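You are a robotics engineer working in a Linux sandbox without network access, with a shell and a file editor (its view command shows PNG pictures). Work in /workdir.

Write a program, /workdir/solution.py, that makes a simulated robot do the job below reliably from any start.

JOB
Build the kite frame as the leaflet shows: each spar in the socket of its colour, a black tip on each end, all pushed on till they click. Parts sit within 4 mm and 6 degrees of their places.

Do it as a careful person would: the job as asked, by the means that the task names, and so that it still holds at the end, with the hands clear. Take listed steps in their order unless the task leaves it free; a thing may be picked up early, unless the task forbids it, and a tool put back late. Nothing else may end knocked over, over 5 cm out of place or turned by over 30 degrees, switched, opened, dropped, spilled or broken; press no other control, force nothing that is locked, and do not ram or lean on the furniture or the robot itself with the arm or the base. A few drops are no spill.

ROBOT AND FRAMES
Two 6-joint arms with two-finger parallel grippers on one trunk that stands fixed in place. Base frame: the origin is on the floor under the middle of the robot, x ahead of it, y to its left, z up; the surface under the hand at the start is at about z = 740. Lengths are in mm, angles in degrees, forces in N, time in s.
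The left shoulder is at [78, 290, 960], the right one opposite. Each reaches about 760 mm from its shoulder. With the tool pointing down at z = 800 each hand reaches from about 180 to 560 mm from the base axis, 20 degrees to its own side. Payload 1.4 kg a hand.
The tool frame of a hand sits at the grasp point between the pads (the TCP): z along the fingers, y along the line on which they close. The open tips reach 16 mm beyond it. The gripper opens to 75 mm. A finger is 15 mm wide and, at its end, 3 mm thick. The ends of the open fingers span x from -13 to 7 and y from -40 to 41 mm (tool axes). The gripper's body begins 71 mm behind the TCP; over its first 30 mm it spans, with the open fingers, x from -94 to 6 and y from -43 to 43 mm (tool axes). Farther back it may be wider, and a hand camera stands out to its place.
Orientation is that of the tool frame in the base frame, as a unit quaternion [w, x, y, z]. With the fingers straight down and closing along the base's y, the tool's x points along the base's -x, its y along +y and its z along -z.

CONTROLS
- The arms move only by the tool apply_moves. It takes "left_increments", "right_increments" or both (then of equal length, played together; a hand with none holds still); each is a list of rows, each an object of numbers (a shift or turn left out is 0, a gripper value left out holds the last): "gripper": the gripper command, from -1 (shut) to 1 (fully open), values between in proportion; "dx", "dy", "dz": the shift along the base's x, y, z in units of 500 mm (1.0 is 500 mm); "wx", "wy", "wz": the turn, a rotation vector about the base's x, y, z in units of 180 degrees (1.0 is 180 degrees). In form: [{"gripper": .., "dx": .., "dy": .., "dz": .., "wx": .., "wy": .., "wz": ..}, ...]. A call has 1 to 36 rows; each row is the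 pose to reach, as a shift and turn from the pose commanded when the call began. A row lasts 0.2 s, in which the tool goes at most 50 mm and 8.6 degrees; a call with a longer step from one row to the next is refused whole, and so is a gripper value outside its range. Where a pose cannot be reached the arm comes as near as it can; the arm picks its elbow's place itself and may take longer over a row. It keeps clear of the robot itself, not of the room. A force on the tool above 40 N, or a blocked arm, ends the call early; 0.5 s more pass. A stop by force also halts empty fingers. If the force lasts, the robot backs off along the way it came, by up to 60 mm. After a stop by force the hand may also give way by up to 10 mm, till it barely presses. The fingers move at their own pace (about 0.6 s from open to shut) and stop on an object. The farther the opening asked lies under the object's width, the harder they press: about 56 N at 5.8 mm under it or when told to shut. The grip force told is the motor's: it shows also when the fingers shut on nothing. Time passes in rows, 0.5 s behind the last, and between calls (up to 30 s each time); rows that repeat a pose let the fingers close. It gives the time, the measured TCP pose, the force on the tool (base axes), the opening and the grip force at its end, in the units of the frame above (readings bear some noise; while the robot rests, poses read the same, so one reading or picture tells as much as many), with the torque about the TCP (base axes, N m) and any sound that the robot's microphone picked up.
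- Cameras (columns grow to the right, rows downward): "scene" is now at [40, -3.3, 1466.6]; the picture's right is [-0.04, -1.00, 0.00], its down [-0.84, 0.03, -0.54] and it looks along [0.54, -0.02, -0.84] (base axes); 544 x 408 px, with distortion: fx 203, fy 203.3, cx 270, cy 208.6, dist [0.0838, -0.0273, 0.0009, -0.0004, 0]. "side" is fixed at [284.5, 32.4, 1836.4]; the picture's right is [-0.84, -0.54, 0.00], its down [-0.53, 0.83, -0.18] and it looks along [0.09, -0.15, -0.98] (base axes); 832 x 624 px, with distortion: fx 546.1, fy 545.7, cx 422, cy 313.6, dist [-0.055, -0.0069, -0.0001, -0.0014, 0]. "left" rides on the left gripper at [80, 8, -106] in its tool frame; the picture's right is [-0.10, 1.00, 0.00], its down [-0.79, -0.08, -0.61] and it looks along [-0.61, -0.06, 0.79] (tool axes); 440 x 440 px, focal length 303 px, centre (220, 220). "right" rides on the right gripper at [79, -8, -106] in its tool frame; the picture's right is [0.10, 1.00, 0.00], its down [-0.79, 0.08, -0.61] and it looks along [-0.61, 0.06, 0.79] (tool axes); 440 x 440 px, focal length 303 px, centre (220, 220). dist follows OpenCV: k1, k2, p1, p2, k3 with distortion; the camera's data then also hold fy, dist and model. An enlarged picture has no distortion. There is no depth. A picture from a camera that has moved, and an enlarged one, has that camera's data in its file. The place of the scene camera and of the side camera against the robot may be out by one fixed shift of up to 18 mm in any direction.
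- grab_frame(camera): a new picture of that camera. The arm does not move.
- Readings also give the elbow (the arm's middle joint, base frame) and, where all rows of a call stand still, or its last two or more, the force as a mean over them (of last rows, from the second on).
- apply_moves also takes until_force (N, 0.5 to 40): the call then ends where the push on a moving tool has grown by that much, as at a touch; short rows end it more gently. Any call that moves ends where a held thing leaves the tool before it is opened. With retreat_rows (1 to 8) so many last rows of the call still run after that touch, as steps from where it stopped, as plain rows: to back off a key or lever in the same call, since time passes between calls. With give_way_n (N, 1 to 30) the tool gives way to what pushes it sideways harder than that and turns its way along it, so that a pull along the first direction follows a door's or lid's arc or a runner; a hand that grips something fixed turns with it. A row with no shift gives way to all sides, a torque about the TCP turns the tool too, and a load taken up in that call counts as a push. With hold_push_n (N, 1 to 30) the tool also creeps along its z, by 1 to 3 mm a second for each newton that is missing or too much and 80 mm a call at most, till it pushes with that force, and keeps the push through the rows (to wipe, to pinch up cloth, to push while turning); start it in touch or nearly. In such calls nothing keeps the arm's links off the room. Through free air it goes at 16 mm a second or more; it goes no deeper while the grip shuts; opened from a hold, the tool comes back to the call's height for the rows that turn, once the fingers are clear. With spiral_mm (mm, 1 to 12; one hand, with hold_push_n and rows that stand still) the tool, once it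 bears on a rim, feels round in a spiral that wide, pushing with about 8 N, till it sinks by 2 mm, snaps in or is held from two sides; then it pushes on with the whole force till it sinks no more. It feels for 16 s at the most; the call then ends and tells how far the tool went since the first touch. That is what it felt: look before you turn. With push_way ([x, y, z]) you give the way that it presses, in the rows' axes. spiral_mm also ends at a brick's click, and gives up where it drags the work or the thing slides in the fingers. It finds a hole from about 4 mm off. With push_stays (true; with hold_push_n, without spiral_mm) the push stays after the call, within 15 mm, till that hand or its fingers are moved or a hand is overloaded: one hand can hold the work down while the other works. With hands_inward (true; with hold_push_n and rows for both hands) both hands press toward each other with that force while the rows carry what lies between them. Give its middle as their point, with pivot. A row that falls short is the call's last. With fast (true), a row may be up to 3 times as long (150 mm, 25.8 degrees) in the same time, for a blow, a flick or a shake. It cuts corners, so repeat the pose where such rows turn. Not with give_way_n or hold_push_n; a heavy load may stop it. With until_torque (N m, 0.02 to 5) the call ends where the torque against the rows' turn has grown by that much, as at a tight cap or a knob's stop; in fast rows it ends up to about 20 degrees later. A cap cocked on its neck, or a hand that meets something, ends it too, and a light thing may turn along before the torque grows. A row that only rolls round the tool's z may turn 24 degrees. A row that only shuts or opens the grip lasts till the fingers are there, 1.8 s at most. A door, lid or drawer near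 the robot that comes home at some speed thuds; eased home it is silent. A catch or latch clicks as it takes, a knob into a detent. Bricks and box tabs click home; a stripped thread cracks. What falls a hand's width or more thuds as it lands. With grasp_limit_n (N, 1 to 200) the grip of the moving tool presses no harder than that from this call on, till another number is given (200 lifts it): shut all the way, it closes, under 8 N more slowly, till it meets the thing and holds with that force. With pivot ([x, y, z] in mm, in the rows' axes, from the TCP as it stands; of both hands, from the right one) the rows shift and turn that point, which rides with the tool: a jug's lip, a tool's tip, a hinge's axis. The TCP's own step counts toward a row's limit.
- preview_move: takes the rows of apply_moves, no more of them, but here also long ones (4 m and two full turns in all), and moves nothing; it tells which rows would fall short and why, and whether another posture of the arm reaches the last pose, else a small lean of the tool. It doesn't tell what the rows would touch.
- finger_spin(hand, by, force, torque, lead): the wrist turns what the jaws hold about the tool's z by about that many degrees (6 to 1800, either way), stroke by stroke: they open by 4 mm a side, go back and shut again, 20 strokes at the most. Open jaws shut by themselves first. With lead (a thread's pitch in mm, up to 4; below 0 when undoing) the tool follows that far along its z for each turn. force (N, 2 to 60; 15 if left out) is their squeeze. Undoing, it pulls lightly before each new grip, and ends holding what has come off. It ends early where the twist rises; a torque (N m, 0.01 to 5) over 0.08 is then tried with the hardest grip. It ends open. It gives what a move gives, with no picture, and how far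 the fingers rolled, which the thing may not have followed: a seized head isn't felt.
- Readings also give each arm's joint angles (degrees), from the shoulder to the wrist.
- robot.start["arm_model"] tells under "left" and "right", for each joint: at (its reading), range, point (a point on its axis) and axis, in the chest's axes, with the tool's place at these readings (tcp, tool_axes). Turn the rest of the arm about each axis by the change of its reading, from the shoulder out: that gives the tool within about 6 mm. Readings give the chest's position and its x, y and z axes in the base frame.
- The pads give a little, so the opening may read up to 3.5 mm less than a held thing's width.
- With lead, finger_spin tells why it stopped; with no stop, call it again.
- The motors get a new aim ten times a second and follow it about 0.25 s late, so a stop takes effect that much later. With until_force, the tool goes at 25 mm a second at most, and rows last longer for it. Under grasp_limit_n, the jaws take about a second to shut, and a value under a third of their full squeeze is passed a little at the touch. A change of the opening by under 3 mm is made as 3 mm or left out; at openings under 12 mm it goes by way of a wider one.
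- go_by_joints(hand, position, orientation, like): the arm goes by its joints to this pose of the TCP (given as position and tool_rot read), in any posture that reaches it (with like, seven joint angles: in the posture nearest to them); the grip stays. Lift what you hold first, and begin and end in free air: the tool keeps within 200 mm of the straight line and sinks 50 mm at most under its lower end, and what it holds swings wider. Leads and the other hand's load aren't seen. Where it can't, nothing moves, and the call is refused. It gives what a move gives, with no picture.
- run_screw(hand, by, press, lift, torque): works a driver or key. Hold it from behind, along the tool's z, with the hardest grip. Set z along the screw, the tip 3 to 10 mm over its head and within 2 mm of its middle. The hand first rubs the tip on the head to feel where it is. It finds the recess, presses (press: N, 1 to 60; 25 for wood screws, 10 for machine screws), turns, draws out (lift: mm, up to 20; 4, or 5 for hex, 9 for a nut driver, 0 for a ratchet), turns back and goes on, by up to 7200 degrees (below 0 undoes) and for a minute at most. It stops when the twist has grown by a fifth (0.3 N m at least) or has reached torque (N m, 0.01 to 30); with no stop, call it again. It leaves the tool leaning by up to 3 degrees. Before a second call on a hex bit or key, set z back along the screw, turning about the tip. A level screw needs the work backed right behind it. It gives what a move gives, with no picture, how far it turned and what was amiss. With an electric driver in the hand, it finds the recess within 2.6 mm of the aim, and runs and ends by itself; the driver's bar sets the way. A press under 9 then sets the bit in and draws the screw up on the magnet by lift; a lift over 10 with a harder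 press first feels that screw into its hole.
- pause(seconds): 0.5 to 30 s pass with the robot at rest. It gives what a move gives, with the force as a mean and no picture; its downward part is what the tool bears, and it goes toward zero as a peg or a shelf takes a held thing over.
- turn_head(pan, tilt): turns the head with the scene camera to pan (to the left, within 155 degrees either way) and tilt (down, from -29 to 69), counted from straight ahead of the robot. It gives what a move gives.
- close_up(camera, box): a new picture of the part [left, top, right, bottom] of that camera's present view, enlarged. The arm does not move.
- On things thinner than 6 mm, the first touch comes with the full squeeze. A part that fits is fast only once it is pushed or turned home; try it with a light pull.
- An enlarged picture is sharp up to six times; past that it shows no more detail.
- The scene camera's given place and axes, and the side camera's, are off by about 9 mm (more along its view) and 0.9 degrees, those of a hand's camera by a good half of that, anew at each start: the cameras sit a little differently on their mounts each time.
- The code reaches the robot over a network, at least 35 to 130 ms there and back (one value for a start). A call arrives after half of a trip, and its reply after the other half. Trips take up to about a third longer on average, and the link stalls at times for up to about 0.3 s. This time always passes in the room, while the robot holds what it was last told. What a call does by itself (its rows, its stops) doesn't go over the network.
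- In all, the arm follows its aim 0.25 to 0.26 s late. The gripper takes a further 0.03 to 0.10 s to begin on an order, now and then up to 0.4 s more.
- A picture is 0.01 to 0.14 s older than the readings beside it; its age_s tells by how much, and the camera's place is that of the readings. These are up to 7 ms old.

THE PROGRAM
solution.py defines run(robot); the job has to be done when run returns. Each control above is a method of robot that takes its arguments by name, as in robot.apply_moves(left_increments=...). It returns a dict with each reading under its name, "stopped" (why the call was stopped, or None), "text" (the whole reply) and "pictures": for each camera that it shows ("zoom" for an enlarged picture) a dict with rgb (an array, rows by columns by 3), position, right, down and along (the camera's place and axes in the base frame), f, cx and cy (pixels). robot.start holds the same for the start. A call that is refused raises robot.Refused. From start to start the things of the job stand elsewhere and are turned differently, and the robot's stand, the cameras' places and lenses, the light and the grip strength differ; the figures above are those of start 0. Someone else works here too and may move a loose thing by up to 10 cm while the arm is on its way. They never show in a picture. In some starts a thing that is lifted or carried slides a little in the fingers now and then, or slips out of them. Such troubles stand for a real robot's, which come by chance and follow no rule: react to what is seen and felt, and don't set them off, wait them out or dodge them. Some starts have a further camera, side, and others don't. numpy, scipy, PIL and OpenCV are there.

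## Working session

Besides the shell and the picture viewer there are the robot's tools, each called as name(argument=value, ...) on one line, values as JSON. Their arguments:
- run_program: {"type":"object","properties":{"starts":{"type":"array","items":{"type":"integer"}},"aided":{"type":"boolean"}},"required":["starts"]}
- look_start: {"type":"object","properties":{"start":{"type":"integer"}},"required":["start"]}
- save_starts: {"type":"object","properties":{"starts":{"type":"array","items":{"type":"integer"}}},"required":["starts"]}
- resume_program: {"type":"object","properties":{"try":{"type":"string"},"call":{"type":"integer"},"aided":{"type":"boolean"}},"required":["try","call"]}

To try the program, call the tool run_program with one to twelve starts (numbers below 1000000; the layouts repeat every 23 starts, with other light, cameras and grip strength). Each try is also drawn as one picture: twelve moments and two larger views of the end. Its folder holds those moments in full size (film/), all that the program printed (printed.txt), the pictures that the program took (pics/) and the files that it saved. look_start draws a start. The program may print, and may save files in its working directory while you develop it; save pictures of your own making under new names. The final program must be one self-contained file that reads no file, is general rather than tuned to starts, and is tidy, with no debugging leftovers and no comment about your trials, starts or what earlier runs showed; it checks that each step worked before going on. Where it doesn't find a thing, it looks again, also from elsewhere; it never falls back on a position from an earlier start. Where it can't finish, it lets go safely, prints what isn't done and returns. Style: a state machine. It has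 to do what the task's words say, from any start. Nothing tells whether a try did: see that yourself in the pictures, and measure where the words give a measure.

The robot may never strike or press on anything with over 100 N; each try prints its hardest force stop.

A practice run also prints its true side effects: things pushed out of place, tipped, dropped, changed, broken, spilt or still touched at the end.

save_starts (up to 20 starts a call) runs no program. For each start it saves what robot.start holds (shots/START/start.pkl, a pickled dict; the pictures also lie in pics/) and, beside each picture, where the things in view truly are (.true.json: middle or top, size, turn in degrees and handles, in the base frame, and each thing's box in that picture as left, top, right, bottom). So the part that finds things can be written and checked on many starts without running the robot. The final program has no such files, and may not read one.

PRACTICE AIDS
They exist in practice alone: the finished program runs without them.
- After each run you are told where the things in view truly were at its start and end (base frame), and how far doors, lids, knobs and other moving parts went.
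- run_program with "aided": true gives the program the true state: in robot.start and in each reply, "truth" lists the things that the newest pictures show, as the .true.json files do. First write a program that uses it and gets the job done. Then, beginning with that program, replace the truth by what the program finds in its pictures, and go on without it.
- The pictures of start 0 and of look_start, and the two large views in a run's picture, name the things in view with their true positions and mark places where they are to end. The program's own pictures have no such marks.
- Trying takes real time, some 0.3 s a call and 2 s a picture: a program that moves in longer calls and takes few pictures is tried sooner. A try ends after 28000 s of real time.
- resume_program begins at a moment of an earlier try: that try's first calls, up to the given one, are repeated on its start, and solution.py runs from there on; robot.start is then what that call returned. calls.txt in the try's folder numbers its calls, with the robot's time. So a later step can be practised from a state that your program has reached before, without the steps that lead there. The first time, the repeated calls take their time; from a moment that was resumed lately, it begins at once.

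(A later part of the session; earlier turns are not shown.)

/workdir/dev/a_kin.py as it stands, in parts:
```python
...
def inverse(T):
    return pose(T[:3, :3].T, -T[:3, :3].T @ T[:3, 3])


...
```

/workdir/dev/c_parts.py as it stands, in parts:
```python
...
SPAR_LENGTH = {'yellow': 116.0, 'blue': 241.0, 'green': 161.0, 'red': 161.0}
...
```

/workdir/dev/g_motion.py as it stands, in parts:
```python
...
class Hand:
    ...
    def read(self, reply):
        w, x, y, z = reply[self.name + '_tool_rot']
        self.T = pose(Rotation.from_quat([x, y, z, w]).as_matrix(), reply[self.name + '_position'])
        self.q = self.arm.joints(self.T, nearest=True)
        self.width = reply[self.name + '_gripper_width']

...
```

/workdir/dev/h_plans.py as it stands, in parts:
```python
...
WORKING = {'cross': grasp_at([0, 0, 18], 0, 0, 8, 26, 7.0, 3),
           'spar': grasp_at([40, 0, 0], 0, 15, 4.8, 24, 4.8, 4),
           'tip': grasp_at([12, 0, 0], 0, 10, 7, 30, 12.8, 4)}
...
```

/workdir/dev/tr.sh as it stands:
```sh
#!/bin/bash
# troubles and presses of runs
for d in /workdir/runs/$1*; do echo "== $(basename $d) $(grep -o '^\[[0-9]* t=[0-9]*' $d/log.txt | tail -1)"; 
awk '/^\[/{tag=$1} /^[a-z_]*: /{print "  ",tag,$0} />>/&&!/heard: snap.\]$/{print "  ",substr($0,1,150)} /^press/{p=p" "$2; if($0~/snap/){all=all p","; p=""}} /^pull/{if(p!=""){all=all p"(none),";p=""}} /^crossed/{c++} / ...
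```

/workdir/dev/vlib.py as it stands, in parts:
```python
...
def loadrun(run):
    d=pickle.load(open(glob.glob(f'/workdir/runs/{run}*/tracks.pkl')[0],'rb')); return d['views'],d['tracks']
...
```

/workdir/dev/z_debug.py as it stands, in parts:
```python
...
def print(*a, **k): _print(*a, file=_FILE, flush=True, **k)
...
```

```bash
cd /workdir/dev; cat z_debug.py vlib.py t28.py t29.py lg.sh; cat f_calib.py f_find.py
```

```text
# ---- development hooks (not part of the final program)
import pickle, time, os, traceback
np.set_printoptions(precision=1, suppress=True, linewidth=200)
_FILE = open('log.txt', 'w'); _print = print
def print(*a, **k): _print(*a, file=_FILE, flush=True, **k)
_LOG = {'n': 0, 'tracks': [], 'views': [], 'moves': []}
_track = track
def _shape_name(s):
    return next((k for k, v in SHAPES.items() if v is s), None)
def track(view, shape, expected, spread, tilt, others=(), **k):
    fit = _track(view, shape, expected, spread, tilt, others, **k)
    if not hasattr(view, 'n'):
        view.n = len(_LOG['views'])
        _LOG['views'].append(dict(png=cv2.imencode('.png', view.rgb.astype(np.uint8))[1], T=view.T, f=view.f, centre=view.centre, tint=view.tint, call=_LOG['n'], tools=_LOG['tools']()))
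    _LOG['tracks'].append(dict(view=view.n, name=_shape_name(shape), expected=expected, spread=spread, tilt=tilt, k=k, T=fit.T, support=fit.support, state=_LOG['state'],
                               others=[(_shape_name(s) or s.opening, T) for s, T in others]))
    if tilt != 17:
        print(f'      v{view.n} {_shape_name(shape)} {fit.support:.2f} d', place(inverse(expected), fit.T[:3, 3]), 'a %.1f' % angle_between(fit.T[:3, 0], expected[:3, 0]))
    return fit
_finger_shape = finger_shape
def finger_shape(opening):
    s = _finger_shape(opening); s.opening = opening; return s
class _Robot:
    def __init__(s, r): s.r = r; s.start = r.start; s.Refused = r.Refused; s.t = 0; s.truth = None
    def __getattr__(s, name):
        def f(**k):
            r = getattr(s.r, name)(**k); _LOG['n'] += 1; s.t = r.get('time', s.t)
            s.truth = r.get('truth', s.truth)
            extra = [l for l in r['text'].split('\n') if not l.startswith(('left_', 'right_', 'time', 'chest', 'head', 'left j', 'right j')) and 'times;' not in l and 'stops so far' not in l and l.strip()]
            if (extra and name == 'apply_moves') or r.get('stopped'): print('   >>', _LOG['n'], r.get('stopped'), extra)
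            return r
        return f
_play = Rig.play
def _logged_play(self, paths, *a, **k):
    rec = dict(call=_LOG['n'], state=_LOG.get('state'), rows={h.name: np.array(r) for h, r in paths.items()}, before={n: (h.aim, h.q) for n, h in self.hands.items()}); _LOG['moves'].append(rec)
    try: return _play(self, paths, *a, **k)
    finally: rec['after'] = {n: (h.aim, h.q, h.width) for n, h in self.hands.items()}
Rig.play = _logged_play
def _dump(j):
    P = lambda p: None if p is None else dict(name=p.name, T=p.T, known=p.known, laid=p.laid)
    return dict(loose=[P(p) for p in j.loose], fitted=list(j.fitted), layers=dict(j.table.layers), tints=j.rig.tints,
                hands={n: dict(load=P(h.load), **{k: getattr(h, k) for k in ('mount', 'camera_error', 'aim', 'lead', 'opening', 'load_pose', 'working')}) for n, h in j.rig.hands.items()})
def _restore(j, d):
    if isinstance(d, str): d = pickle.load(open(__import__('glob').glob('/workdir/runs/' + d)[0], 'rb'))
    j.fitted += d['fitted']; j.uncalibrated = []; j.table.layers.update(d['layers']); j.rig.tints = d['tints']
    def P(p):
        if p is None: return None
        q = Part(p['name'], np.zeros(3), j.fitted if p['name'] == 'cross' else []); q.T, q.known, q.laid = p['T'], p['known'], p['laid']; return q
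    j.loose = [P(p) for p in d['loose']]
    for n, h in j.rig.hands.items():
        for k, v in d['hands'][n].items(): setattr(h, k, P(v) if k == 'load' else v)
def _wrap(name):
    f = getattr(Job, name)
    def g(self):
        _LOG['state'] = name; t = time.process_time()
        who = self.part.name if self.part and name in ('inspect', 'plan', 'pick') else ''
        if name != 'choose': print(f'[{_LOG["n"]} t={self.rig.robot.t:.0f}] {name} {who}', (self.part.spot if who else ''), (self.hand.name if name in ('pick', 'lay') else ''))
        if name in ('present', 'survey', 'put_down') or (name == 'choose' and not self.fitter.load):
            pickle.dump(_dump(self), open(f'job_{_LOG["n"]}_{name}.pkl', 'wb'))
        r = f(self)
        if name in ('survey', 'scan'): print('    loose', [(p.name, p.spot.round()[:2].astype(int).tolist()) for p in self.loose])
        if name == 'calibrate': print('    errors', [h.camera_error for h in self.rig.hands.values()])
        if name == 'inspect': print('    at', self.part.spot, 'axis', self.part.T[:3, 0] * 10, 'support %.2f' % max([t['support'] for t in _LOG['tracks'][-12:]] + [0]))
        if name == 'plan' and self.grasp is not None: print('    grasp', 'working' if self.grasp is WORKING[self.part.sort] else (self.grasp.T[:3, 2] * 10, self.grasp.width), '%.1fs' % (time.process_time() - t))
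        if name == 'lay': print('    laid', self.loose[-1].name, self.loose[-1].spot, self.loose[-1].T[:3, 0] * 10)
        if name == 'pick': print('    width', self.hand.width)
        return r
    g.__name__ = name; setattr(Job, name, g)
for _n in 'survey calibrate scan choose inspect plan pick put_down lay present align insert press test release recover give_up finish'.split(): _wrap(_n)
def run(robot):
    if 'left' not in robot.start.get('pictures', {}):
        old = pickle.load(open(__import__('glob').glob('/workdir/runs/' + FROM.split('/')[0] + '/start.pkl')[0], 'rb'))
        robot.start = {**old, **robot.start, 'pictures': old['pictures']}
    pickle.dump(dict(robot.start), open('start.pkl', 'wb'))
    job = Job(_Robot(robot)); _LOG['tools'] = lambda: {n: (h.T, h.width) for n, h in job.rig.hands.items()}
    try:
        if globals().get('FROM'): _restore(job, FROM); _LOG['n'] = int(FROM.split('job_')[1].split('_')[0])
        if globals().get('DEV_MAIN'): DEV_MAIN(job)
        else: job.run()
    except Exception: print(traceback.format_exc())
    finally:
        _FILE.close(); L = open('log.txt').read().split('\n'); _print(sum(' recover' in l for l in L), 'recoveries;', L[-2:][0][:150])
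        pickle.dump({k: _LOG[k] for k in ('tracks', 'views', 'moves')}, open('tracks.pkl', 'wb'))
import json,pickle,glob,time,sys,os
for f in ('a_kin','b_body','c_parts','d_shapes','e_vision','f_calib','f_find','g_motion','h_plans'): exec(open(f'/workdir/dev/{f}.py').read())
from PIL import Image
np.set_printoptions(precision=2,suppress=True,linewidth=200)
def loadpic(f):
    d=json.load(open(f[:-4]+'.json')); d['rgb']=np.array(Image.open(f).convert('RGB')); return d
def draw(view,items,others=(),s=2,gam=.7):
    im=cv2.resize(((view.rgb/255)**gam*255).astype(np.uint8),None,fx=s,fy=s,interpolation=cv2.INTER_CUBIC)
    C=inverse(view.T)
    for shape,T,col in items:
        o=Outline(view,shape,C@T,[(a,C@b) for a,b in others]); px,n=o.seen(view,C@T)
        for p,k in zip(px,o.outer):
            cv2.circle(im,tuple(int(round(x)) for x in ((p+.5)*s-.5)*4),4,col if k else (255,255,0),-1,cv2.LINE_AA,2)
    return im
def sheet(ims,cols,f='/workdir/pics/m.png'):
    h=max(i.shape[0] for i in ims); w=max(i.shape[1] for i in ims); M=np.zeros((h*-(-len(ims)//cols),w*cols,3),np.uint8)
    for k,i in enumerate(ims): M[k//cols*h:k//cols*h+i.shape[0],k%cols*w:k%cols*w+i.shape[1]]=i
    Image.fromarray(M).save(f)
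def toolT(r,h):
    q=r[h+'_tool_rot']; return pose(Rotation.from_quat([q[1],q[2],q[3],q[0]]).as_matrix(),r[h+'_position'])
def dirn(a): return turn(EZ,a)@EX
def resid(v,shape,T,others=(),acc=None):
    """per-edge residual in mm (outward positive), keyed by (kind,s,r,rim/side)"""
    C=inverse(v.T); Tc=C@T; o=Outline(v,shape,Tc,[(a,C@b) for a,b in others])
    tg,n,c=find_edges(v,o,Tc,5); px,_=o.seen(v,Tc); m=((tg-px)*n).sum(1)*place(Tc,o.points)[:,2]/v.f
    acc={} if acc is None else acc
    for p,t,k,mi,ci,ou in zip(o.points,o.tangents,o.kinds,m,c,o.outer):
        if ci<.3: continue
        if shape is SHAPES['cross']:
            R=turn(EZ,-SOCKET_YAW[k]); p=R@p; t=R@t
        r=np.hypot(p[1],p[2])
        key=(str(k),'rim',round(p[0],1),round(r,1),bool(ou)) if abs(t[0])<1e-3 else (str(k),'side',int(p[0]//8*8),round(r*2)/2,bool(ou))
        acc.setdefault(key,[]).append(mi)
    return acc
def presid(acc):
    for k in sorted(acc):
        if len(acc[k])>3: print('   ',[x if not isinstance(x,np.floating) else float(x) for x in k],len(acc[k]),'%.2f +- %.2f'%(np.median(acc[k]),np.std(acc[k])))
def runpic(run,n):
    """picture number n of a run, with the readings before it"""
    log=pickle.load(open(f'/workdir/runs/{run}/log.pkl','rb')); f=glob.glob(f'/workdir/runs/{run}/pics/{n:03d}_*.png')[0]
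    return loadpic(f),log
def loadrun(run):
    d=pickle.load(open(glob.glob(f'/workdir/runs/{run}*/tracks.pkl')[0],'rb')); return d['views'],d['tracks']
def mkview(v):
    rgb=cv2.imdecode(v['png'],1); R=v['T'][:3,:3]
    return View(dict(rgb=rgb,right=R[:,0],down=R[:,1],along=R[:,2],position=v['T'][:3,3],f=v['f'],cx=v['centre'][0],cy=v['centre'][1]),v['tint'])
def oth(t): return [(SHAPES[n] if isinstance(n,str) else finger_shape(n),T) for n,T in t['others']]
def showv(V,TR,ns,cols=3,s=1,raw=False):
    ims=[]
    for n in ns:
        v=mkview(V[n]); im=None; ts=[t for t in TR if t['view']==n]
        if len(ts)>3: ts=[max(ts,key=lambda t:t['support'])]
        im=cv2.resize(((v.rgb/255)**.7*255).astype(np.uint8),None,fx=s,fy=s,interpolation=cv2.INTER_CUBIC); C=inverse(v.T)
        for t in ([] if raw else ts):
            o=Outline(v,SHAPES[t['name']],C@t['T'],[(a,C@b) for a,b in oth(t)]); px,_=o.seen(v,C@t['T'])
            for p,k in zip(px,o.outer): cv2.circle(im,tuple(int(round(x)) for x in ((p+.5)*s-.5)*4),3,(255,0,255) if k else (0,255,255),-1,cv2.LINE_AA,2)
        cv2.putText(im,f"v{n} "+' '.join('%.2f'%t['support'] for t in ts),(3,14),0,.5,(255,255,255),1); ims.append(im)
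    sheet(ims,cols)
def zoomv(V,TR,n,k=0,s=2,box=None,T=None,kind=None):
    v=mkview(V[n]); t=[t for t in TR if t['view']==n][k]; C=inverse(v.T)
    base=((v.rgb/255)**.7*255) if kind is None else np.dstack([v.kind(kind)*255]*3)
    im=cv2.resize(base.astype(np.uint8),None,fx=s,fy=s,interpolation=cv2.INTER_CUBIC); T=t['T'] if T is None else T
    o=Outline(v,SHAPES[t['name']],C@T,[(a,C@b) for a,b in oth(t)]); px,_=o.seen(v,C@T)
    for p,ou in zip(px,o.outer): cv2.circle(im,tuple(int(round(x)) for x in ((p+.5)*s-.5)*4),3,(255,0,255) if ou else (0,255,255),-1,cv2.LINE_AA,2)
    c=(px.min(0)+px.max(0))/2*s if box is None else np.array(box)*s; h=440; w=360
    x0=int(np.clip(c[0]-w//2,0,im.shape[1]-w)); y0=int(np.clip(c[1]-h//2-20,0,im.shape[0]-h-40)); im=im[y0:y0+h+40,x0:x0+w].copy()
    cv2.putText(im,f"v{n} {t['support']:.2f}",(3,14),0,.5,(255,255,255),1); return im
# re-run recorded tracks of one shape with the present vision code: t28.py NAME RUN...
exec(open('/workdir/dev/vlib.py').read())
name=sys.argv[1]; out=[]
for run in sys.argv[2:]:
    V,TR=loadrun(run); last=None; cnt={}
    for t in TR:
        k=cnt[t['view'],t['name']]=cnt.get((t['view'],t['name']),-1)+1
        nm='spar' if t['name'] in SPAR_LENGTH else t['name']
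        if nm!=name or t['tilt']==17: continue
        if os.environ.get('ST') and t['state'] not in os.environ['ST']: continue
        if t['state']=='align' and t['view']%int(os.environ.get('SK',3)): continue
        if last!=t['view']: v=mkview(V[t['view']]); last=t['view']
        t0=time.time(); f=track(v,SHAPES[t['name']],t['expected'],t['spread'],t['tilt'],oth(t))
        mid=SORTS[nm].middle if nm in SORTS else np.zeros(3); d=np.linalg.norm(place(f.T,mid)-v.T[:3,3])-np.linalg.norm(place(t['T'],mid)-v.T[:3,3])
        out.append(dict(t,run=run,k=k,old=t['support'],oldT=t['T'],support=f.support,T=f.T,dd=d,dt=time.time()-t0,V=V[t['view']]))
pickle.dump(out,open(f'/tmp/re_{name}_{sys.argv[2]}.pkl','wb'))
exec(open('/workdir/dev/vlib.py').read())
name=sys.argv[1]; O=sum((pickle.load(open(f,'rb')) for f in sorted(glob.glob(f'/tmp/re_{name}_*.pkl'))),[])
for st,sp in sorted({(o['state'],o['spread']>20) for o in O}):
    A=[o for o in O if o['state']==st and (o['spread']>20)==sp]; G={}
    for o in A: G.setdefault((o['run'],o['view']),[]).append(o)
    B=[max(g,key=lambda o:o['support']) for g in G.values()]; pc=lambda x:np.percentile(x,[0,10,50,90,100]).round(2)
    print(st,'far' if sp else '',len(B),'old',pc([max(o['old'] for o in g) for g in G.values()]),'new',pc([o['support'] for o in B]),'dd',pc([o['dd'] for o in B]).round(1),'t %.2f'%np.mean([o['dt'] for o in A]))
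    if len(A)>len(B): print('    margin old',pc([abs(g[0]['old']-g[1]['old']) for g in G.values()]),'new',pc([abs(g[0]['support']-g[1]['support']) for g in G.values()]),'flips',[(k[0][-2:],k[1]) for k,g in G.items() if g[1]['support']>g[0]['support']])
G={}
for o in O: G.setdefault((o['run'],o['view']),[]).append(o)
B=sorted([max(g,key=lambda o:o['support']) for g in G.values()],key=eval('lambda o:'+os.environ.get('KEY',"o['support']")))
ims=[]
for o in B[:10]:
    im=zoomv({o['view']:o['V']},[o],o['view'],0,int(os.environ.get('Z',2))); cv2.putText(im,f"{o['run'][-2:]} {o['state']} dd{o['dd']:.1f}",(3,34),0,.5,(255,255,255),1); ims.append(im)
sheet(ims,5)
#!/bin/bash
# compact log: lg.sh RUN
cat /workdir/runs/$1*/log.txt | grep -v '^      v[0-9]* [a-z]* 0.[6789]' | grep -v '^    \(grasp\|width\|laid\|at\) \|\] plan \|\] scan\|heard: snap.\]$' | cut -c1-${2:-140}


def fingertip(view, expected):
    """The pixel of a fingertip's apex near the expected one, or None unless a clean grey wedge stands before wood."""
    zoom = view.f / 300
    offsets = np.arange(-65, 65, 0.25) * zoom
    colours = sample(view.balanced(0.8 * zoom), np.dstack(np.meshgrid(offsets, offsets)) + expected)
    warmth = colours[..., 0] - colours[..., 2]
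    behind = cv2.morphologyEx(cv2.blur(warmth, (9, 9)), cv2.MORPH_CLOSE, np.ones((1, 141)))
    count, labels, stats, _ = cv2.connectedComponentsWithStats(((warmth < 0.6 * behind) & (behind > 12)).astype(np.uint8))
    for label in np.argsort(-stats[1:, cv2.CC_STAT_AREA])[:3] + 1:
        finger, top = labels == label, stats[label, cv2.CC_STAT_TOP]
        if 16 <= top < len(offsets) - 70:
            widths = finger[[top + 12, top + 32, top + 64]].sum(1) / 4
            if ((widths > (6, 9.5, 15)) & (widths < (11, 17, 27))).all():
                return expected + [offsets[0] + np.flatnonzero(finger[top + 6]).mean() * 0.25 * zoom, offsets[top]]
    return None


def camera_error(view, tool, opening):
    """How far a hand's camera truly sits from its given place (tool axes), or None if that cannot be seen."""
    apexes = place(inverse(view.T) @ tool, FINGER_APEX * [[1, -1, 1], [1, 1, 1]] + np.outer([-1, 1], EY) * opening / 2)
    pixels = [fingertip(view, pixel) for pixel in view.project(apexes)]
    if any(pixel is None for pixel in pixels):
        return None
    across = [np.eye(3) - np.outer(ray, ray) for ray in view.rays(np.array(pixels))]
    error = np.linalg.solve(sum(across), sum(P @ apex for P, apex in zip(across, apexes)))
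    if np.abs(view.project(apexes - error) - pixels).max() > view.f / 120 or np.linalg.norm(error) > 32:
        return None
    return tool[:3, :3].T @ view.T[:3, :3] @ error


# ---------------------------------------------------- finding things on the table
LYING_Z = TABLE_Z + 15
Blob = collections.namedtuple('Blob', 'spot thickness length')


def hidden(eye, points, balls):
    """Which points the balls hide from an eye."""
    ways = unit(points - eye)
    balls = balls[np.linalg.norm(balls[:, :3] - eye, axis=1) > balls[:, 3] + 35]
    towards = balls[:, :3] - eye
    along = np.maximum(ways @ towards.T, 0)
    return ((towards ** 2).sum(1) - along ** 2 < balls[:, 3] ** 2).any(-1)


def blobs(view, kind, covers):
    """Patches of one kind of surface that lie on the table or on a rest, with their sizes in mm."""
    mask = (view.kind(kind) > 0.5).astype(np.uint8)
    mask = cv2.morphologyEx(mask, cv2.MORPH_CLOSE, np.ones((3, 3), np.uint8))
    count, labels, stats, centres = cv2.connectedComponentsWithStats(mask)
    inward = cv2.distanceTransform(mask, cv2.DIST_L2, 5)
    ground = np.maximum(view.kind('wood'), view.kind('brown'))
    eye, found = view.T[:3, 3], []
    for label in np.flatnonzero(stats[1:, cv2.CC_STAT_AREA] > 25) + 1:
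        ray = view.rays(centres[label])
        way = view.T[:3, :3] @ ray
        distance = (LYING_Z - eye[2]) / min(way[2], -1e-3)
        spot, mm = eye + distance * way, distance * ray[2] / view.f
        if not (100 < spot[0] < 830 and abs(spot[1]) < 640) or hidden(eye, spot, covers):
            continue
        patch = labels == label
        outward = cv2.distanceTransform((~patch).astype(np.uint8), cv2.DIST_L2, 3) * mm
        ring = (outward > 7) & (outward < 16)
        if ring.any() and ground[ring].mean() > 0.4:
            length = max(cv2.minAreaRect(np.argwhere(patch).astype(np.float32))[1]) * mm
            found.append(Blob(spot, (2 * inward[patch].max() - 1) * mm, length))
    return found


def sightings(view, covers):
    """Names and places of all that looks like a part in a view."""
    found, sockets = [], []
    for colour in SPAR_LENGTH:
        for blob in blobs(view, colour, covers):
            if 11.5 < blob.thickness < 24:
                sockets.append((colour, blob.spot))
            elif 4.5 < blob.thickness <= 11.5 and 24 < blob.length < 75:
                found.append((colour, blob.spot))
    for _, spot in sockets:
        near = {colour: other for colour, other in sockets if np.linalg.norm(other - spot) < 70}
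        if len(near) > 1:
            found.append(('cross', np.mean(list(near.values()), axis=0)))
    return found + [('tip', blob.spot) for blob in blobs(view, 'black', covers)
                    if 6.5 < blob.thickness < 18 and 11 < blob.length < 36]


class TableMap:
    """Where the table top is bare, as the cameras have last seen it."""
    CELL, CORNER = 5.0, np.array([100.0, -650.0])

    def __init__(self):
        cells = np.stack(np.meshgrid(np.arange(140), np.arange(261), indexing='ij'), -1)
        self.points = np.dstack([self.CORNER + self.CELL * cells, np.full(cells.shape[:2], TABLE_Z + 6)])
        self.layers = collections.defaultdict(lambda: np.zeros(cells.shape[:2], int))  # 1 bare, -1 taken, 0 unseen

    def update(self, camera, view, covers):
        pixels = view.project(place(inverse(view.T), self.points))
        seen = view.inside(pixels) & ~hidden(view.T[:3, 3], self.points, covers)
        self.layers[camera][seen] = np.where(sample(view.kind('table'), pixels) > 0.5, 1, -1)[seen]

    def distances(self, balls):
        """For each cell the distance to the nearest rest, table edge or one of the balls."""
        layers = np.array(list(self.layers.values()))
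        bare = ((layers.min(0) >= 0) & (layers.max(0) > 0)).astype(np.uint8)
        bare = cv2.morphologyEx(cv2.medianBlur(bare, 3), cv2.MORPH_OPEN, np.ones((5, 5)))
        bare[[0, -1]] = bare[:, [0, -1]] = 0
        for ball in balls:
            bare[np.linalg.norm(self.points[..., :2] - ball[:2], axis=-1) < ball[3] + 3] = 0
        return (cv2.distanceTransform(bare, cv2.DIST_L2, 5) - cv2.distanceTransform(1 - bare, cv2.DIST_L2, 5)) * self.CELL

    def room(self, distances, balls):
        """The least room around those of the balls (or stacks of them) that are low enough to meet things."""
        cells = np.round((balls[..., :2] - self.CORNER) / self.CELL).astype(int).clip(0, np.array(distances.shape) - 1)
        room = distances[cells[..., 0], cells[..., 1]] - balls[..., 3]
        return np.where(balls[..., 2] - balls[..., 3] < CLUTTER_Z, room, np.inf).min(-1)
```

```bash
cd /workdir/dev; ./tr.sh 029 | cut -c1-150
```

```text
== 029_start101 [532 t=1013
   [23 inspect: the tip is not where it was seen
   [332 align: the part has shifted in the fingers
   [374 insert: the part does not find its seat
   [418 align: the part has shifted in the fingers
   [449 insert: the part does not find its seat
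   [511 insert: the part does not find its seat
   Not done: tip of the yellow spar, tip of the blue spar, tip of the green spar, tip of the red spar
   presses:  19, 19, 19, 19, crossings 21 close_ins 77
== 029_start102 [419 t=821
      >> 266 stopped in row 11 (left hand): the arm was blocked; the commanded pose is now the measured one ['left hand out of reach, approached as fa
   [336 align: the part has shifted in the fingers
   [353 align: the part has shifted in the fingers
   [371 align: the part has shifted in the fingers
   [383 align: the part has shifted in the fingers
   [400 align: the seat is not seen
      >> 417 None ['heard: pop']
   Not done: tip of the yellow spar, tip of the blue spar, tip of the green spar, tip of the red spar
   presses:  19, 19, 19, 19, crossings 8 close_ins 36
== 029_start103 [228 t=247
   [27 calibrate: the fingertips are not seen clearly
   [52 calibrate: the fingertips are not seen clearly
   [140 plan: no hand can take the tip
   [181 inspect: the tip is not where it was seen
   [225 inspect: the tip is not where it was seen
   Not done: yellow spar, blue spar, green spar, red spar, tip of the yellow spar, tip of the blue spar, tip of the green spar, tip of the red spar
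   presses:  crossings  close_ins 
== 029_start104 [497 t=974
   [243 pick: a pose is out of reach
   [287 pick: the tip does not lie as expected
   [357 align: the seat is not seen
   [367 align: the seat is not seen
      >> 484 stopped in row 11 (left hand): the arm was blocked; the commanded pose is now the measured one ['heard: snap', 'stopped in row 11 (left h
      >> 486 None ['heard: pop']
      >> 495 None ['heard: pop']
   The kite frame is built.
   presses:  19, 19, 19, 19, 23, 23, 23, 23, crossings 8 close_ins 29
== 029_start105 [175 t=331
   [59 pick: the cross does not lie as expected
   [126 align: the part has shifted in the fingers
   [132 present: the yellow does not sit right in the fingers
   [151 present: the part has shifted in the fingers
   [158 present: the yellow does not sit right in the fingers
   Not done: yellow spar, blue spar, green spar, red spar, tip of the yellow spar, tip of the blue spar, tip of the green spar, tip of the red spar
   presses:  crossings  close_ins 2
== 029_start106 [110 t=226
   [84 pick: the tip does not lie as expected
   [90 pick: the tip does not lie as expected
   [96 pick: the tip does not lie as expected
   [102 pick: the tip does not lie as expected
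   [107 inspect: the tip is not where it was seen
   Not done: yellow spar, blue spar, green spar, red spar, tip of the yellow spar, tip of the blue spar, tip of the green spar, tip of the red spar
   presses:  crossings  close_ins 
== 029_start107 [553 t=1084
   [367 test: the part is not fast
   [437 inspect: the tip is not where it was seen
   [441 inspect: the tip is not where it was seen
   [444 inspect: the tip is not where it was seen
      >> 540 stopped in row 11 (left hand): the arm was blocked; the commanded pose is now the measured one ['heard: snap', 'stopped in row 11 (left h
   The kite frame is built.
   presses:  19, 19, 19, 19, 23 25 27(none), 23, 23, 23, 23, crossings 16 close_ins 45
== 029_start108 [176 t=352
   [14 calibrate: the fingertips are not seen clearly
   [102 inspect: the red is not where it was seen
   [106 inspect: the tip is not where it was seen
      >> 137 stopped in row 9 (right hand): the force on the tool passed its limit at 40 N (the readings are from after the stop); the commanded pose 
   [132 lay: a move was cut short: stopped in row 9 (right hand): the force on the tool passed its limit at 40 N (the readings are from after the stop
   [153 present: the part has shifted in the fingers
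   Not done: yellow spar, blue spar, green spar, red spar, tip of the yellow spar, tip of the blue spar, tip of the green spar, tip of the red spar
   presses:  crossings  close_ins 
== 029_start109 [556 t=1084
   [365 align: the part has shifted in the fingers
   [430 present: the tip does not sit right in the fingers
   [448 present: the part has shifted in the fingers
   [456 present: the tip does not sit right in the fingers
      >> 543 stopped in row 11 (left hand): the arm was blocked; the commanded pose is now the measured one ['heard: snap', 'stopped in row 11 (left h
   The kite frame is built.
   presses:  19, 19, 19, 19, 23, 23, 23, 23, crossings 12 close_ins 36
== 029_start110 [636 t=1227
   [20 calibrate: the fingertips are not seen clearly
   [310 present: the part has shifted in the fingers
   [317 present: the tip does not sit right in the fingers
   [336 present: the tip does not sit right in the fingers
   [392 align: the part has shifted in the fingers
   [438 align: the part has shifted in the fingers
   [451 align: the part has shifted in the fingers
   [476 inspect: the tip is not where it was seen
   [517 align: the part has shifted in the fingers
   [530 align: the part has shifted in the fingers
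   [586 present: the tip does not sit right in the fingers
      >> 621 stopped in row 11 (left hand): the arm was blocked; the commanded pose is now the measured one ['heard: snap, pop', 'stopped in row 11 (l
      >> 623 stopped in row 10 (left hand): the arm was blocked; the commanded pose is now the measured one ['heard: snap', 'stopped in row 10 (left h
   The kite frame is built.
   presses:  19, 19, 19, 19, 23, 23, 23, 23, 25, crossings 12 close_ins 46
== 029_start111 [456 t=925
   [301 present: the tip does not sit right in the fingers
   [366 test: the part is not fast
   [388 test: the part is not fast
   [412 test: the part is not fast
   [436 test: the part is not fast
      >> 454 None ['heard: pop']
   Not done: tip of the yellow spar, tip of the blue spar, tip of the green spar, tip of the red spar
   presses:  19, 19, 19, 19, 23 25 27(none), 23 25 27(none), 23 25 27(none), 23 25 27(none), crossings 12 close_ins 37
== 029_start112 [372 t=735
   [62 inspect: the tip is not where it was seen
   [347 inspect: the tip is not where it was seen
   [351 inspect: the tip is not where it was seen
   [354 inspect: the tip is not where it was seen
   [357 inspect: the tip is not where it was seen
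   [361 inspect: the tip is not where it was seen
      >> 370 None ['heard: pop']
   Not done: tip of the green spar, tip of the red spar
   presses:  19, 19, 19, 19, 23, 23, crossings 7 close_ins 24
```

```bash
cd /workdir/dev; for s in 101 102 109 110 111 105 108; do echo == $s; grep -B4 -E 'shifted|not sit right|seat is not seen' ../runs/029_start$s/log.txt | grep -E '^ +v[0-9]|shifted|sit right|not seen' | cut -c1-100 | awk '/^ +v/{a=b;b=$0;next}{print a; print b "   <<<" substr($0,1,30)}'; done
```

```text
== 101
      v87 end 0.90 d [-1.7 -1.7  0.3] a 0.3
      v88 tip 0.99 d [-1.3 -0.3  1.1] a 0.2   <<<align: the part has shifted in
      v122 end 0.93 d [-0.1  0.5 -0.5] a 0.1
      v123 tip 0.96 d [-1.5  0.   4.1] a 1.4   <<<align: the part has shifted in
== 102
      v83 end 0.75 d [ 0.8 -0.4  0. ] a 0.1
      v84 tip 1.05 d [-1.8 -1.   4.1] a 1.0   <<<align: the part has shifted in
      v87 end 0.83 d [ 8.6  1.7 10.4] a 3.7
      v88 tip 1.07 d [-1.1 -0.4  4.3] a 1.5   <<<align: the part has shifted in
      v95 end 0.71 d [1.1 1.2 0. ] a 0.5
      v96 tip 1.04 d [-0.4  0.2 -0.1] a 0.3   <<<align: the part has shifted in
      v102 end 0.76 d [-0.7 -3.  -0.3] a 0.5
      v103 tip 1.01 d [-1.6 -0.9  3.8] a 0.6   <<<align: the part has shifted in
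      v107 tip 0.99 d [ 0.9  1.9 -4. ] a 1.2
      v107 end 0.43 d [ -2.6 -17.1 -11.7] a 4.3   <<<align: the seat is not seen
== 109

      v91 tip 0.74 d [ 0.4 -0.2 -0.7] a 0.6   <<<align: the part has shifted in
      v109 tip 0.52 d [ 0.5  0.  -0. ] a 2.7
      v110 tip 0.97 d [-9.   2.  -3.1] a 4.5   <<<present: the tip does not sit 
      v115 cross 0.78 d [-0.3  0.9 -0.3] a 0.4
      v116 tip 1.01 d [-2.2 -0.5  0.8] a 1.1   <<<present: the part has shifted 
      v116 tip 1.01 d [-2.2 -0.5  0.8] a 1.1
      v117 tip 1.00 d [-0.8 -0.3  0.6] a 0.5   <<<present: the tip does not sit 
== 110
      v72 cross 0.78 d [-0.5 -0.1  0.5] a 0.2
      v73 tip 0.77 d [-3.  -0.6  1. ] a 2.5   <<<present: the part has shifted 
      v73 tip 0.77 d [-3.  -0.6  1. ] a 2.5
      v74 tip 0.97 d [ 0.3 -0.1 -1.7] a 5.5   <<<present: the tip does not sit 
      v77 tip 0.48 d [-0.3 -0.4 -0.8] a 3.4
      v78 tip 0.44 d [-3.1 -1.4 -4.1] a 5.4   <<<present: the tip does not sit 
      v98 end 0.76 d [-3.7 -1.4  0.3] a 0.4
      v99 tip 0.74 d [ 0.3  0.3 -0.4] a 0.7   <<<align: the part has shifted in
      v112 end 0.62 d [-2.4 -3.8 -0.9] a 0.4
      v113 tip 0.84 d [ 0.7 -0.3 -2.9] a 0.2   <<<align: the part has shifted in
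      v117 end 0.63 d [-1.4 -4.9 -0.4] a 0.4
      v118 tip 0.85 d [ 0.4 -0.5 -2.9] a 0.9   <<<align: the part has shifted in
      v136 end 0.65 d [-2.6 -2.1 -2.5] a 0.4
      v137 tip 0.79 d [ 0.2 -0.1 -1.3] a 1.5   <<<align: the part has shifted in
      v142 end 0.66 d [-0.1  0.1  0.4] a 0.1
      v143 tip 0.83 d [ 1.   0.2 -2.2] a 2.3   <<<align: the part has shifted in
      v155 tip 0.41 d [1.  0.7 0.2] a 2.8
      v156 tip 0.35 d [ 3.1 -0.2  1.3] a 3.5   <<<present: the tip does not sit 
== 111
      v66 tip 0.48 d [ 0.7 -2.6 -1.1] a 2.4
      v67 tip 0.58 d [-10.1   2.9   0.8] a 6.9   <<<present: the tip does not sit 
== 105
      v23 cross 0.83 d [ 2.   0.5 -0.6] a 2.9
      v24 yellow 0.94 d [-0.  -0.5 -0.4] a 0.4   <<<align: the part has shifted in
      v24 yellow 0.94 d [-0.  -0.5 -0.4] a 0.4
      v25 yellow 0.83 d [-0.4  0.2  0.3] a 1.3   <<<present: the yellow does not s
      v30 cross 0.92 d [ 1.7  0.  -2.2] a 4.3
      v31 yellow 0.93 d [-0.2 -0.4 -1.3] a 1.5   <<<present: the part has shifted 
      v31 yellow 0.93 d [-0.2 -0.4 -1.3] a 1.5
      v32 yellow 0.86 d [-0.2 -0.2  0.5] a 0.2   <<<present: the yellow does not s
== 108
      v24 cross 0.91 d [ 1.2 -0.9 -1.1] a 0.5
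      v25 yellow 0.87 d [-0.3 -0.6 -1.2] a 0.6   <<<present: the part has shifted 
```

```bash
cd /workdir/dev; cat > t34.py <<'E'
# in-hand offsets along a run
exec(open('/workdir/dev/vlib.py').read())
for run in sys.argv[1:]:
    V,TR=loadrun(run); print('==',run); line=''
    for t in TR:
        nm='spar' if t['name'] in SPAR_LENGTH else t['name']
        if t['state'] not in ('present','align') or nm not in ('spar','tip'): continue
        T=inverse(V[t['view']]['tools']['right'][0])@t['T']; m=inverse(WORKING[nm].T); d=inverse(m)@T
        if t['state']=='present' and t['spread']==8: print(line); line=f"{t['name'][:3]} w{V[t['view']]['tools']['right'][1]:.1f} "
        line+=f" v{t['view']}[{d[0,3]:.0f},{d[1,3]:.0f},{d[2,3]:.0f}|{np.degrees(np.arcsin(d[1,0])):.0f},{np.degrees(np.arcsin(d[2,0])):.0f}|{t['support']:.1f}]"
    print(line)
E
export OMP_NUM_THREADS=1; python3 t34.py 029_start101 029_start102 029_start109 029_start110 029_start111 029_start105 029_start108 | cut -c1-210
```

```text
== 029_start101

yel w4.6  v16[-4,-1,-3|-0,0|0.8] v18[-4,-1,-4|-0,0|0.8] v19[-4,-1,-4|-0,1|0.9] v20[-4,-0,-4|-0,1|0.9] v21[-4,-0,-4|-0,1|0.9] v22[-4,-0,-4|-0,1|0.9] v23[-4,-0,-4|-0,1|0.9] v24[-4,-1,-4|-0,1|0.9] v25[-4,-0,-4|-0,
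blu w4.4  v32[-6,-1,-3|-0,-1|0.9] v34[-5,-1,-2|-0,-1|0.9] v35[-6,-1,-3|-0,-1|0.9] v36[-6,-1,-2|-0,-1|0.9] v37[-6,-1,-2|-0,-1|0.9] v38[-6,-0,-2|-0,-1|0.9] v39[-6,-0,-2|-0,-1|0.9] v40[-6,-0,-2|-0,-1|0.9]
gre w4.6  v48[-2,-1,-3|-0,0|0.9] v50[-2,-1,-2|0,-1|0.9] v51[-2,-1,-2|0,-1|0.9] v52[-2,-1,-2|0,-1|0.9] v53[-2,-1,-2|-0,-1|0.9] v54[-2,-1,-2|-0,-1|0.9] v55[-2,-1,-2|-0,-1|0.9] v56[-2,-1,-2|-0,-1|0.9] v57[-2,-1,-2
red w4.6  v66[-7,-1,-3|0,-0|0.9] v68[-6,-0,-3|0,0|0.8] v69[-7,-1,-3|0,0|0.9] v70[-7,-1,-3|-0,1|0.8]
tip w12.5  v74[-4,-1,-1|-0,-1|1.0] v76[-4,-0,-2|-1,-2|0.9] v77[-4,0,-1|1,-3|0.9] v78[-4,0,-1|2,-4|0.9] v79[-4,-0,-1|0,-4|1.0] v80[-5,-1,1|0,-4|0.9] v81[-5,-1,3|1,-3|1.0] v82[-6,-1,3|1,-3|0.9] v83[-5,-1,3|0,-3|1
tip w12.5  v89[-5,-1,1|0,-3|1.1] v91[-5,-1,2|-0,-4|0.8] v92[-5,-1,3|1,-4|0.9] v93[-5,-1,3|1,-3|1.0] v94[-5,-1,3|0,-4|1.0] v95[-5,-1,3|0,-3|1.0] v96[-5,-1,3|1,-3|1.0] v97[-5,-1,3|0,-3|0.9] v98[-5,-1,4|0,-3|1.0] 
tip w12.5  v104[-5,-0,-0|-0,-2|1.1] v106[-4,-0,-1|-0,-1|1.0] v107[-4,0,-1|0,-1|0.9] v108[-4,-0,-1|0,-1|0.9] v109[-4,-1,-2|0,-4|1.0] v110[-4,-1,-1|1,-4|0.7] v111[-4,-1,1|2,-3|0.8] v112[-6,-1,2|1,-4|0.9] v113[-6,
tip w12.5  v124[-5,-1,1|-0,-3|1.1] v126[-5,-1,2|2,-5|0.9] v127[-5,-1,4|2,-7|1.0] v128[-5,-1,3|-0,-7|0.9] v129[-5,-1,3|0,-4|1.0] v131[-6,-1,4|0,-4|1.0] v132[-6,-1,4|1,-3|1.0] v133[-6,-1,3|1,-4|0.9]
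tip w12.5  v134[-6,-1,1|-0,-3|1.1] v136[-6,-1,2|-0,-4|0.9] v137[-5,-1,4|0,-7|1.0] v138[-6,-1,4|0,-7|0.9] v139[-5,-0,4|-0,-7|0.9] v140[-6,-1,4|-0,-7|1.0] v141[-5,-1,4|-0,-4|1.0] v142[-6,-0,3|1,-4|1.0] v143[-5,-1
== 029_start102

yel w4.4  v18[-4,-0,-2|-0,1|0.8] v20[-5,0,-3|-0,1|0.8] v21[-5,-0,-3|-0,1|0.9] v22[-5,-0,-4|-0,2|0.9] v23[-5,-0,-4|-0,2|0.9]
blu w4.6  v30[-2,-0,-4|0,2|0.9] v32[-2,0,-4|-0,1|0.9] v33[-3,0,-4|-0,2|0.9] v34[-2,-0,-5|-0,1|0.9]
gre w4.4  v42[-1,-0,-3|-0,-0|0.9] v44[-2,-0,-4|-0,0|0.9] v45[-2,-0,-4|-0,0|0.9] v46[-2,-0,-4|-0,1|0.9] v47[-2,-0,-4|-0,0|0.9] v48[-2,-0,-5|-0,0|0.9] v49[-2,-0,-4|-0,0|0.9] v50[-2,-0,-4|-0,0|0.9] v51[-2,-0,-4|-0
red w4.4  v70[-5,-0,-3|-0,0|0.9] v72[-5,0,-3|-0,-0|0.8] v73[-5,-0,-3|-1,0|0.9] v74[-5,0,-3|-1,1|0.9]
tip w12.6  v78[-7,0,-2|-1,-1|1.0] v80[-8,-1,0|1,1|0.9] v81[-8,-1,1|1,0|1.0] v82[-9,-0,1|0,-2|1.0] v83[-8,-0,2|1,-5|1.0] v84[-10,-1,6|0,-5|1.0]
tip w12.4  v85[-8,-0,-1|-0,-2|1.0] v87[-9,-1,1|-1,-2|0.9] v88[-10,-1,5|-0,-2|1.1]
tip w12.4  v89[-7,-0,-2|-0,-0|1.0] v91[-8,-1,1|2,-1|0.9] v92[-8,-1,1|2,-1|1.0] v93[-9,-0,1|1,-2|1.0] v94[-9,-1,1|-0,-2|1.0] v95[-9,-1,2|-0,-2|1.0] v96[-9,-1,1|-0,-2|1.0]
tip w12.4  v97[-7,-0,-2|-0,-0|1.0] v99[-8,-1,-0|2,1|0.9] v100[-9,-0,1|0,-2|1.0] v101[-9,-1,1|1,-5|1.0] v102[-8,-1,2|1,-5|1.0] v103[-10,-1,6|0,-4|1.0]
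tip w12.4  v104[-8,0,-0|-0,-2|1.0] v106[-8,-1,1|1,-0|0.8] v107[-7,-1,-4|-0,0|1.0]
== 029_start109

yel w4.5  v17[-4,1,-4|-1,0|0.9] v19[-4,1,-4|-0,1|0.9] v20[-4,1,-6|-1,-1|0.9] v21[-4,1,-4|-0,1|0.9] v22[-4,1,-4|-0,1|0.9] v23[-4,1,-4|-0,1|0.9] v24[-4,1,-3|-0,1|0.9] v25[-4,1,-4|-0,0|0.9] v27[-4,1,-4|-0,0|0.9] v
blu w4.5  v37[-2,0,-4|-0,1|0.9] v39[-2,1,-4|-1,2|0.9] v40[-2,1,-4|-1,2|0.9] v41[-2,0,-4|-1,2|0.9] v42[-2,1,-4|-1,2|0.9]
gre w4.5  v50[-2,1,-4|-0,1|0.9] v52[-2,1,-4|-1,1|0.9] v53[-2,1,-4|-1,1|0.9] v54[-2,1,-4|-1,1|0.9]
red w4.5  v62[-4,1,-4|-0,2|0.9] v64[-4,0,-4|-1,2|1.0] v65[-4,1,-4|-1,2|1.0] v66[-4,1,-4|-1,2|1.0]
tip w12.6  v71[-6,1,-2|-1,-1|0.9] v73[-5,1,-2|-1,1|0.9] v74[-6,1,0|-2,0|0.9] v75[-6,0,-0|-3,-1|1.0] v76[-6,1,-1|-3,-1|0.9] v77[-6,1,-1|-3,-1|0.9] v78[-5,1,-2|-3,-1|1.0] v79[-5,1,-3|-1,-0|0.9] v80[-5,1,-3|-2,-2|
tip w12.6  v85[-3,1,-4|-1,2|1.0] v87[-2,0,-5|-1,2|0.8] v88[-2,2,-6|-2,1|0.8] v89[-1,1,-8|-3,-0|0.8] v90[-1,1,-8|-4,0|0.7] v91[-1,1,-9|-3,-0|0.7]
tip w12.6  v92[-3,0,-3|-0,2|1.0] v94[-2,1,-5|-1,2|0.9] v95[-2,1,-6|-2,1|0.8] v96[-2,1,-5|-2,1|0.7] v97[-2,1,-6|-3,1|0.8] v98[-2,1,-6|-3,1|0.8] v99[-2,1,-7|-3,1|0.8] v100[-1,1,-7|-3,0|0.8] v101[-1,1,-8|-4,0|0.8]
tip w12.6  v110[-9,2,-3|-4,3|1.0]
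tip w12.6  v114[-7,2,-2|-3,1|0.6] v116[-10,1,-1|-3,2|1.0]
tip w12.6  v117[-11,1,-0|-2,1|1.0]
tip w12.6  v121[-5,1,-4|0,1|0.8] v123[-5,0,-4|-1,-0|1.0] v124[-5,1,-4|-0,-1|0.9] v125[-3,1,-8|-1,-1|0.9] v126[-3,1,-8|-1,-2|0.9]
tip w12.9  v135[-3,1,-3|-1,0|0.9] v137[-3,0,-5|-1,1|1.0] v138[-2,1,-5|-1,1|0.9] v139[-2,1,-5|-0,1|0.9]
== 029_start110

yel w4.4  v17[-5,-0,-4|0,2|0.8] v19[-5,-0,-7|0,2|0.9] v20[-5,0,-6|0,2|0.9] v21[-5,0,-6|0,2|0.9] v22[-5,0,-6|0,2|0.9] v23[-5,0,-6|0,2|0.9] v24[-5,0,-6|0,2|0.9]
blu w4.4  v32[-7,-0,-3|0,-0|0.9] v34[-7,0,-2|-0,-1|0.9] v35[-7,-0,-3|0,0|0.8] v36[-7,-0,-2|-0,1|0.8] v37[-7,0,-3|0,1|0.9] v38[-6,0,-2|-0,1|0.9]
gre w4.4  v46[-5,0,-3|0,-2|0.9] v48[-5,0,-3|0,-2|0.9] v49[-5,0,-3|0,-2|0.9] v50[-5,0,-3|0,-2|0.9] v51[-5,-0,-2|0,-2|0.9] v52[-5,0,-3|0,-2|0.9]
red w4.4  v61[0,0,-6|0,1|0.9] v63[-0,-0,-6|0,2|0.9] v64[-0,0,-6|0,2|0.9] v65[0,-0,-6|0,2|0.9] v66[-0,-0,-6|0,2|0.9]
tip w12.6  v71[-8,-0,-2|1,-4|0.5] v73[-11,-1,-1|4,-4|0.8]
tip w12.6  v74[-11,-1,-2|2,1|1.0]
tip w12.4  v78[-3,-1,-4|4,-3|0.4]
tip w12.8  v82[-3,0,-3|1,0|0.9] v84[-2,-0,-5|1,1|0.8] v85[-1,1,-5|0,0|0.9] v86[-1,0,-5|1,0|0.8] v87[-1,0,-6|1,0|0.8] v88[-1,1,-6|1,0|0.8] v89[-1,0,-7|1,0|0.8] v90[-1,1,-6|1,-1|0.9] v91[-1,0,-6|0,0|0.8] v92[-1,0
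tip w12.8  v100[-2,-0,-4|0,0|1.0] v102[-2,1,-4|-2,-2|0.8] v103[-1,1,-5|-1,-2|0.9] v104[-2,0,-5|-1,-2|0.8] v105[-2,0,-5|-1,-1|0.8]
tip w12.6  v109[-7,0,-3|0,-1|0.9] v111[-5,0,-5|1,-2|0.8] v112[-6,1,-5|-0,-1|0.8] v113[-5,1,-8|-0,-1|0.8]
tip w12.6  v114[-7,-0,-3|0,-1|1.0] v116[-6,0,-5|1,-2|0.8] v117[-6,1,-5|1,-0|0.8] v118[-5,1,-8|-0,-1|0.8]
tip w12.6  v119[-7,-0,-3|0,-1|1.1] v121[-6,0,-5|1,-2|0.8] v122[-6,1,-5|0,0|0.8] v123[-6,1,-5|0,-0|0.8]
tip w12.9  v133[-1,0,-3|1,1|0.9] v135[1,0,-5|1,1|0.9] v136[2,1,-8|1,1|0.9] v137[2,1,-10|0,2|0.8]
tip w12.8  v138[-1,-0,-3|0,0|1.0] v140[0,0,-5|0,1|0.9] v141[1,1,-5|-1,0|0.9] v142[1,1,-8|-0,-0|0.9] v143[3,1,-10|-1,2|0.8]
tip w12.8  v144[-0,-0,-3|0,0|1.0] v146[1,-0,-5|0,1|1.0] v147[1,1,-4|-0,0|0.9] v148[1,1,-4|-1,-1|0.9]
tip w12.4  v156[3,-0,1|4,0|0.3]
tip w12.4  v160[-8,0,-1|1,2|0.9] v162[-8,-0,-2|1,2|0.8] v163[-8,1,-2|0,2|0.9] v164[-8,1,-3|0,2|0.8] v165[-7,1,-3|-0,2|0.8]
== 029_start111

yel w4.6  v21[-6,1,-4|0,-0|0.9] v23[-6,0,-5|0,-0|0.9] v24[-6,0,-5|0,-0|0.9] v25[-6,1,-5|0,-0|0.9] v26[-6,0,-5|0,-0|0.9] v27[-6,0,-5|0,-0|0.9] v28[-6,0,-4|0,0|0.9]
blu w4.6  v35[-5,1,-3|0,-0|1.0] v37[-5,1,-3|0,-0|1.0] v38[-5,0,-3|0,-0|0.9] v39[-5,0,-3|0,0|1.0]
gre w4.6  v47[-6,0,-3|0,-1|1.0] v49[-7,1,-4|1,-1|0.9] v50[-7,0,-4|0,-1|0.9] v51[-6,0,-4|0,-1|0.9] v52[-6,1,-4|0,-0|0.9] v53[-7,0,-4|0,-0|0.9] v54[-7,0,-4|0,-1|0.9] v55[-7,0,-4|0,-0|0.9]
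red w4.6  v59[-3,1,-4|0,-0|0.9] v61[-3,0,-4|0,-0|0.9] v62[-3,0,-4|0,0|0.9] v63[-3,0,-4|0,0|0.9]
tip w12.5  v67[-10,3,1|-7,2|0.6]
tip w12.9  v70[-2,0,-3|1,2|0.8] v72[-1,0,-6|2,1|0.9] v73[-1,0,-6|1,0|1.0] v74[-1,1,-5|-1,-1|1.0] v75[-1,1,-4|-1,-2|1.0] v76[-2,1,-2|-1,-3|1.0] v77[-3,1,-1|-1,-4|1.0] v78[-3,1,-1|-0,-5|1.0] v79[-3,1,-1|0,-4|1.0]
tip w12.9  v89[-2,0,-2|-0,-2|0.9] v91[-3,-0,-1|-1,-2|0.9] v92[-2,1,-0|1,-2|1.0] v93[-3,1,1|1,-2|1.0] v94[-3,1,0|-0,-2|1.0]
tip w12.9  v96[-1,0,-2|1,-2|0.9] v98[-1,0,-5|1,-0|0.8] v99[-2,0,-2|0,-1|0.9] v100[-2,0,-2|0,-3|1.0] v101[-3,1,-1|-1,-4|1.0] v102[-3,1,-1|-0,-5|1.1]
tip w12.9  v104[-2,0,-2|-0,-2|1.0] v106[-1,0,-5|1,-1|0.8] v107[-2,1,-3|2,-2|1.0] v108[-2,1,-3|1,-5|1.0] v109[-2,1,-1|0,-5|1.0] v110[-3,1,-1|0,-5|1.0]
== 029_start105

yel w4.5  v20[-7,-0,-4|-0,-1|0.9] v22[-7,-1,-5|-0,-0|0.9] v23[-7,-1,-5|-0,-0|0.9] v24[-7,-1,-5|-0,-0|0.9]
yel w4.4  v25[-8,-1,-5|-0,1|0.8]
yel w4.5  v29[-7,-0,-5|-1,4|0.9] v31[-7,-1,-6|-0,2|0.9]
yel w4.5  v32[-7,-1,-6|-0,2|0.9]
== 029_start108

yel w4.4  v23[-6,-0,-6|-0,5|0.9] v25[-6,-1,-7|-0,4|0.9]
```

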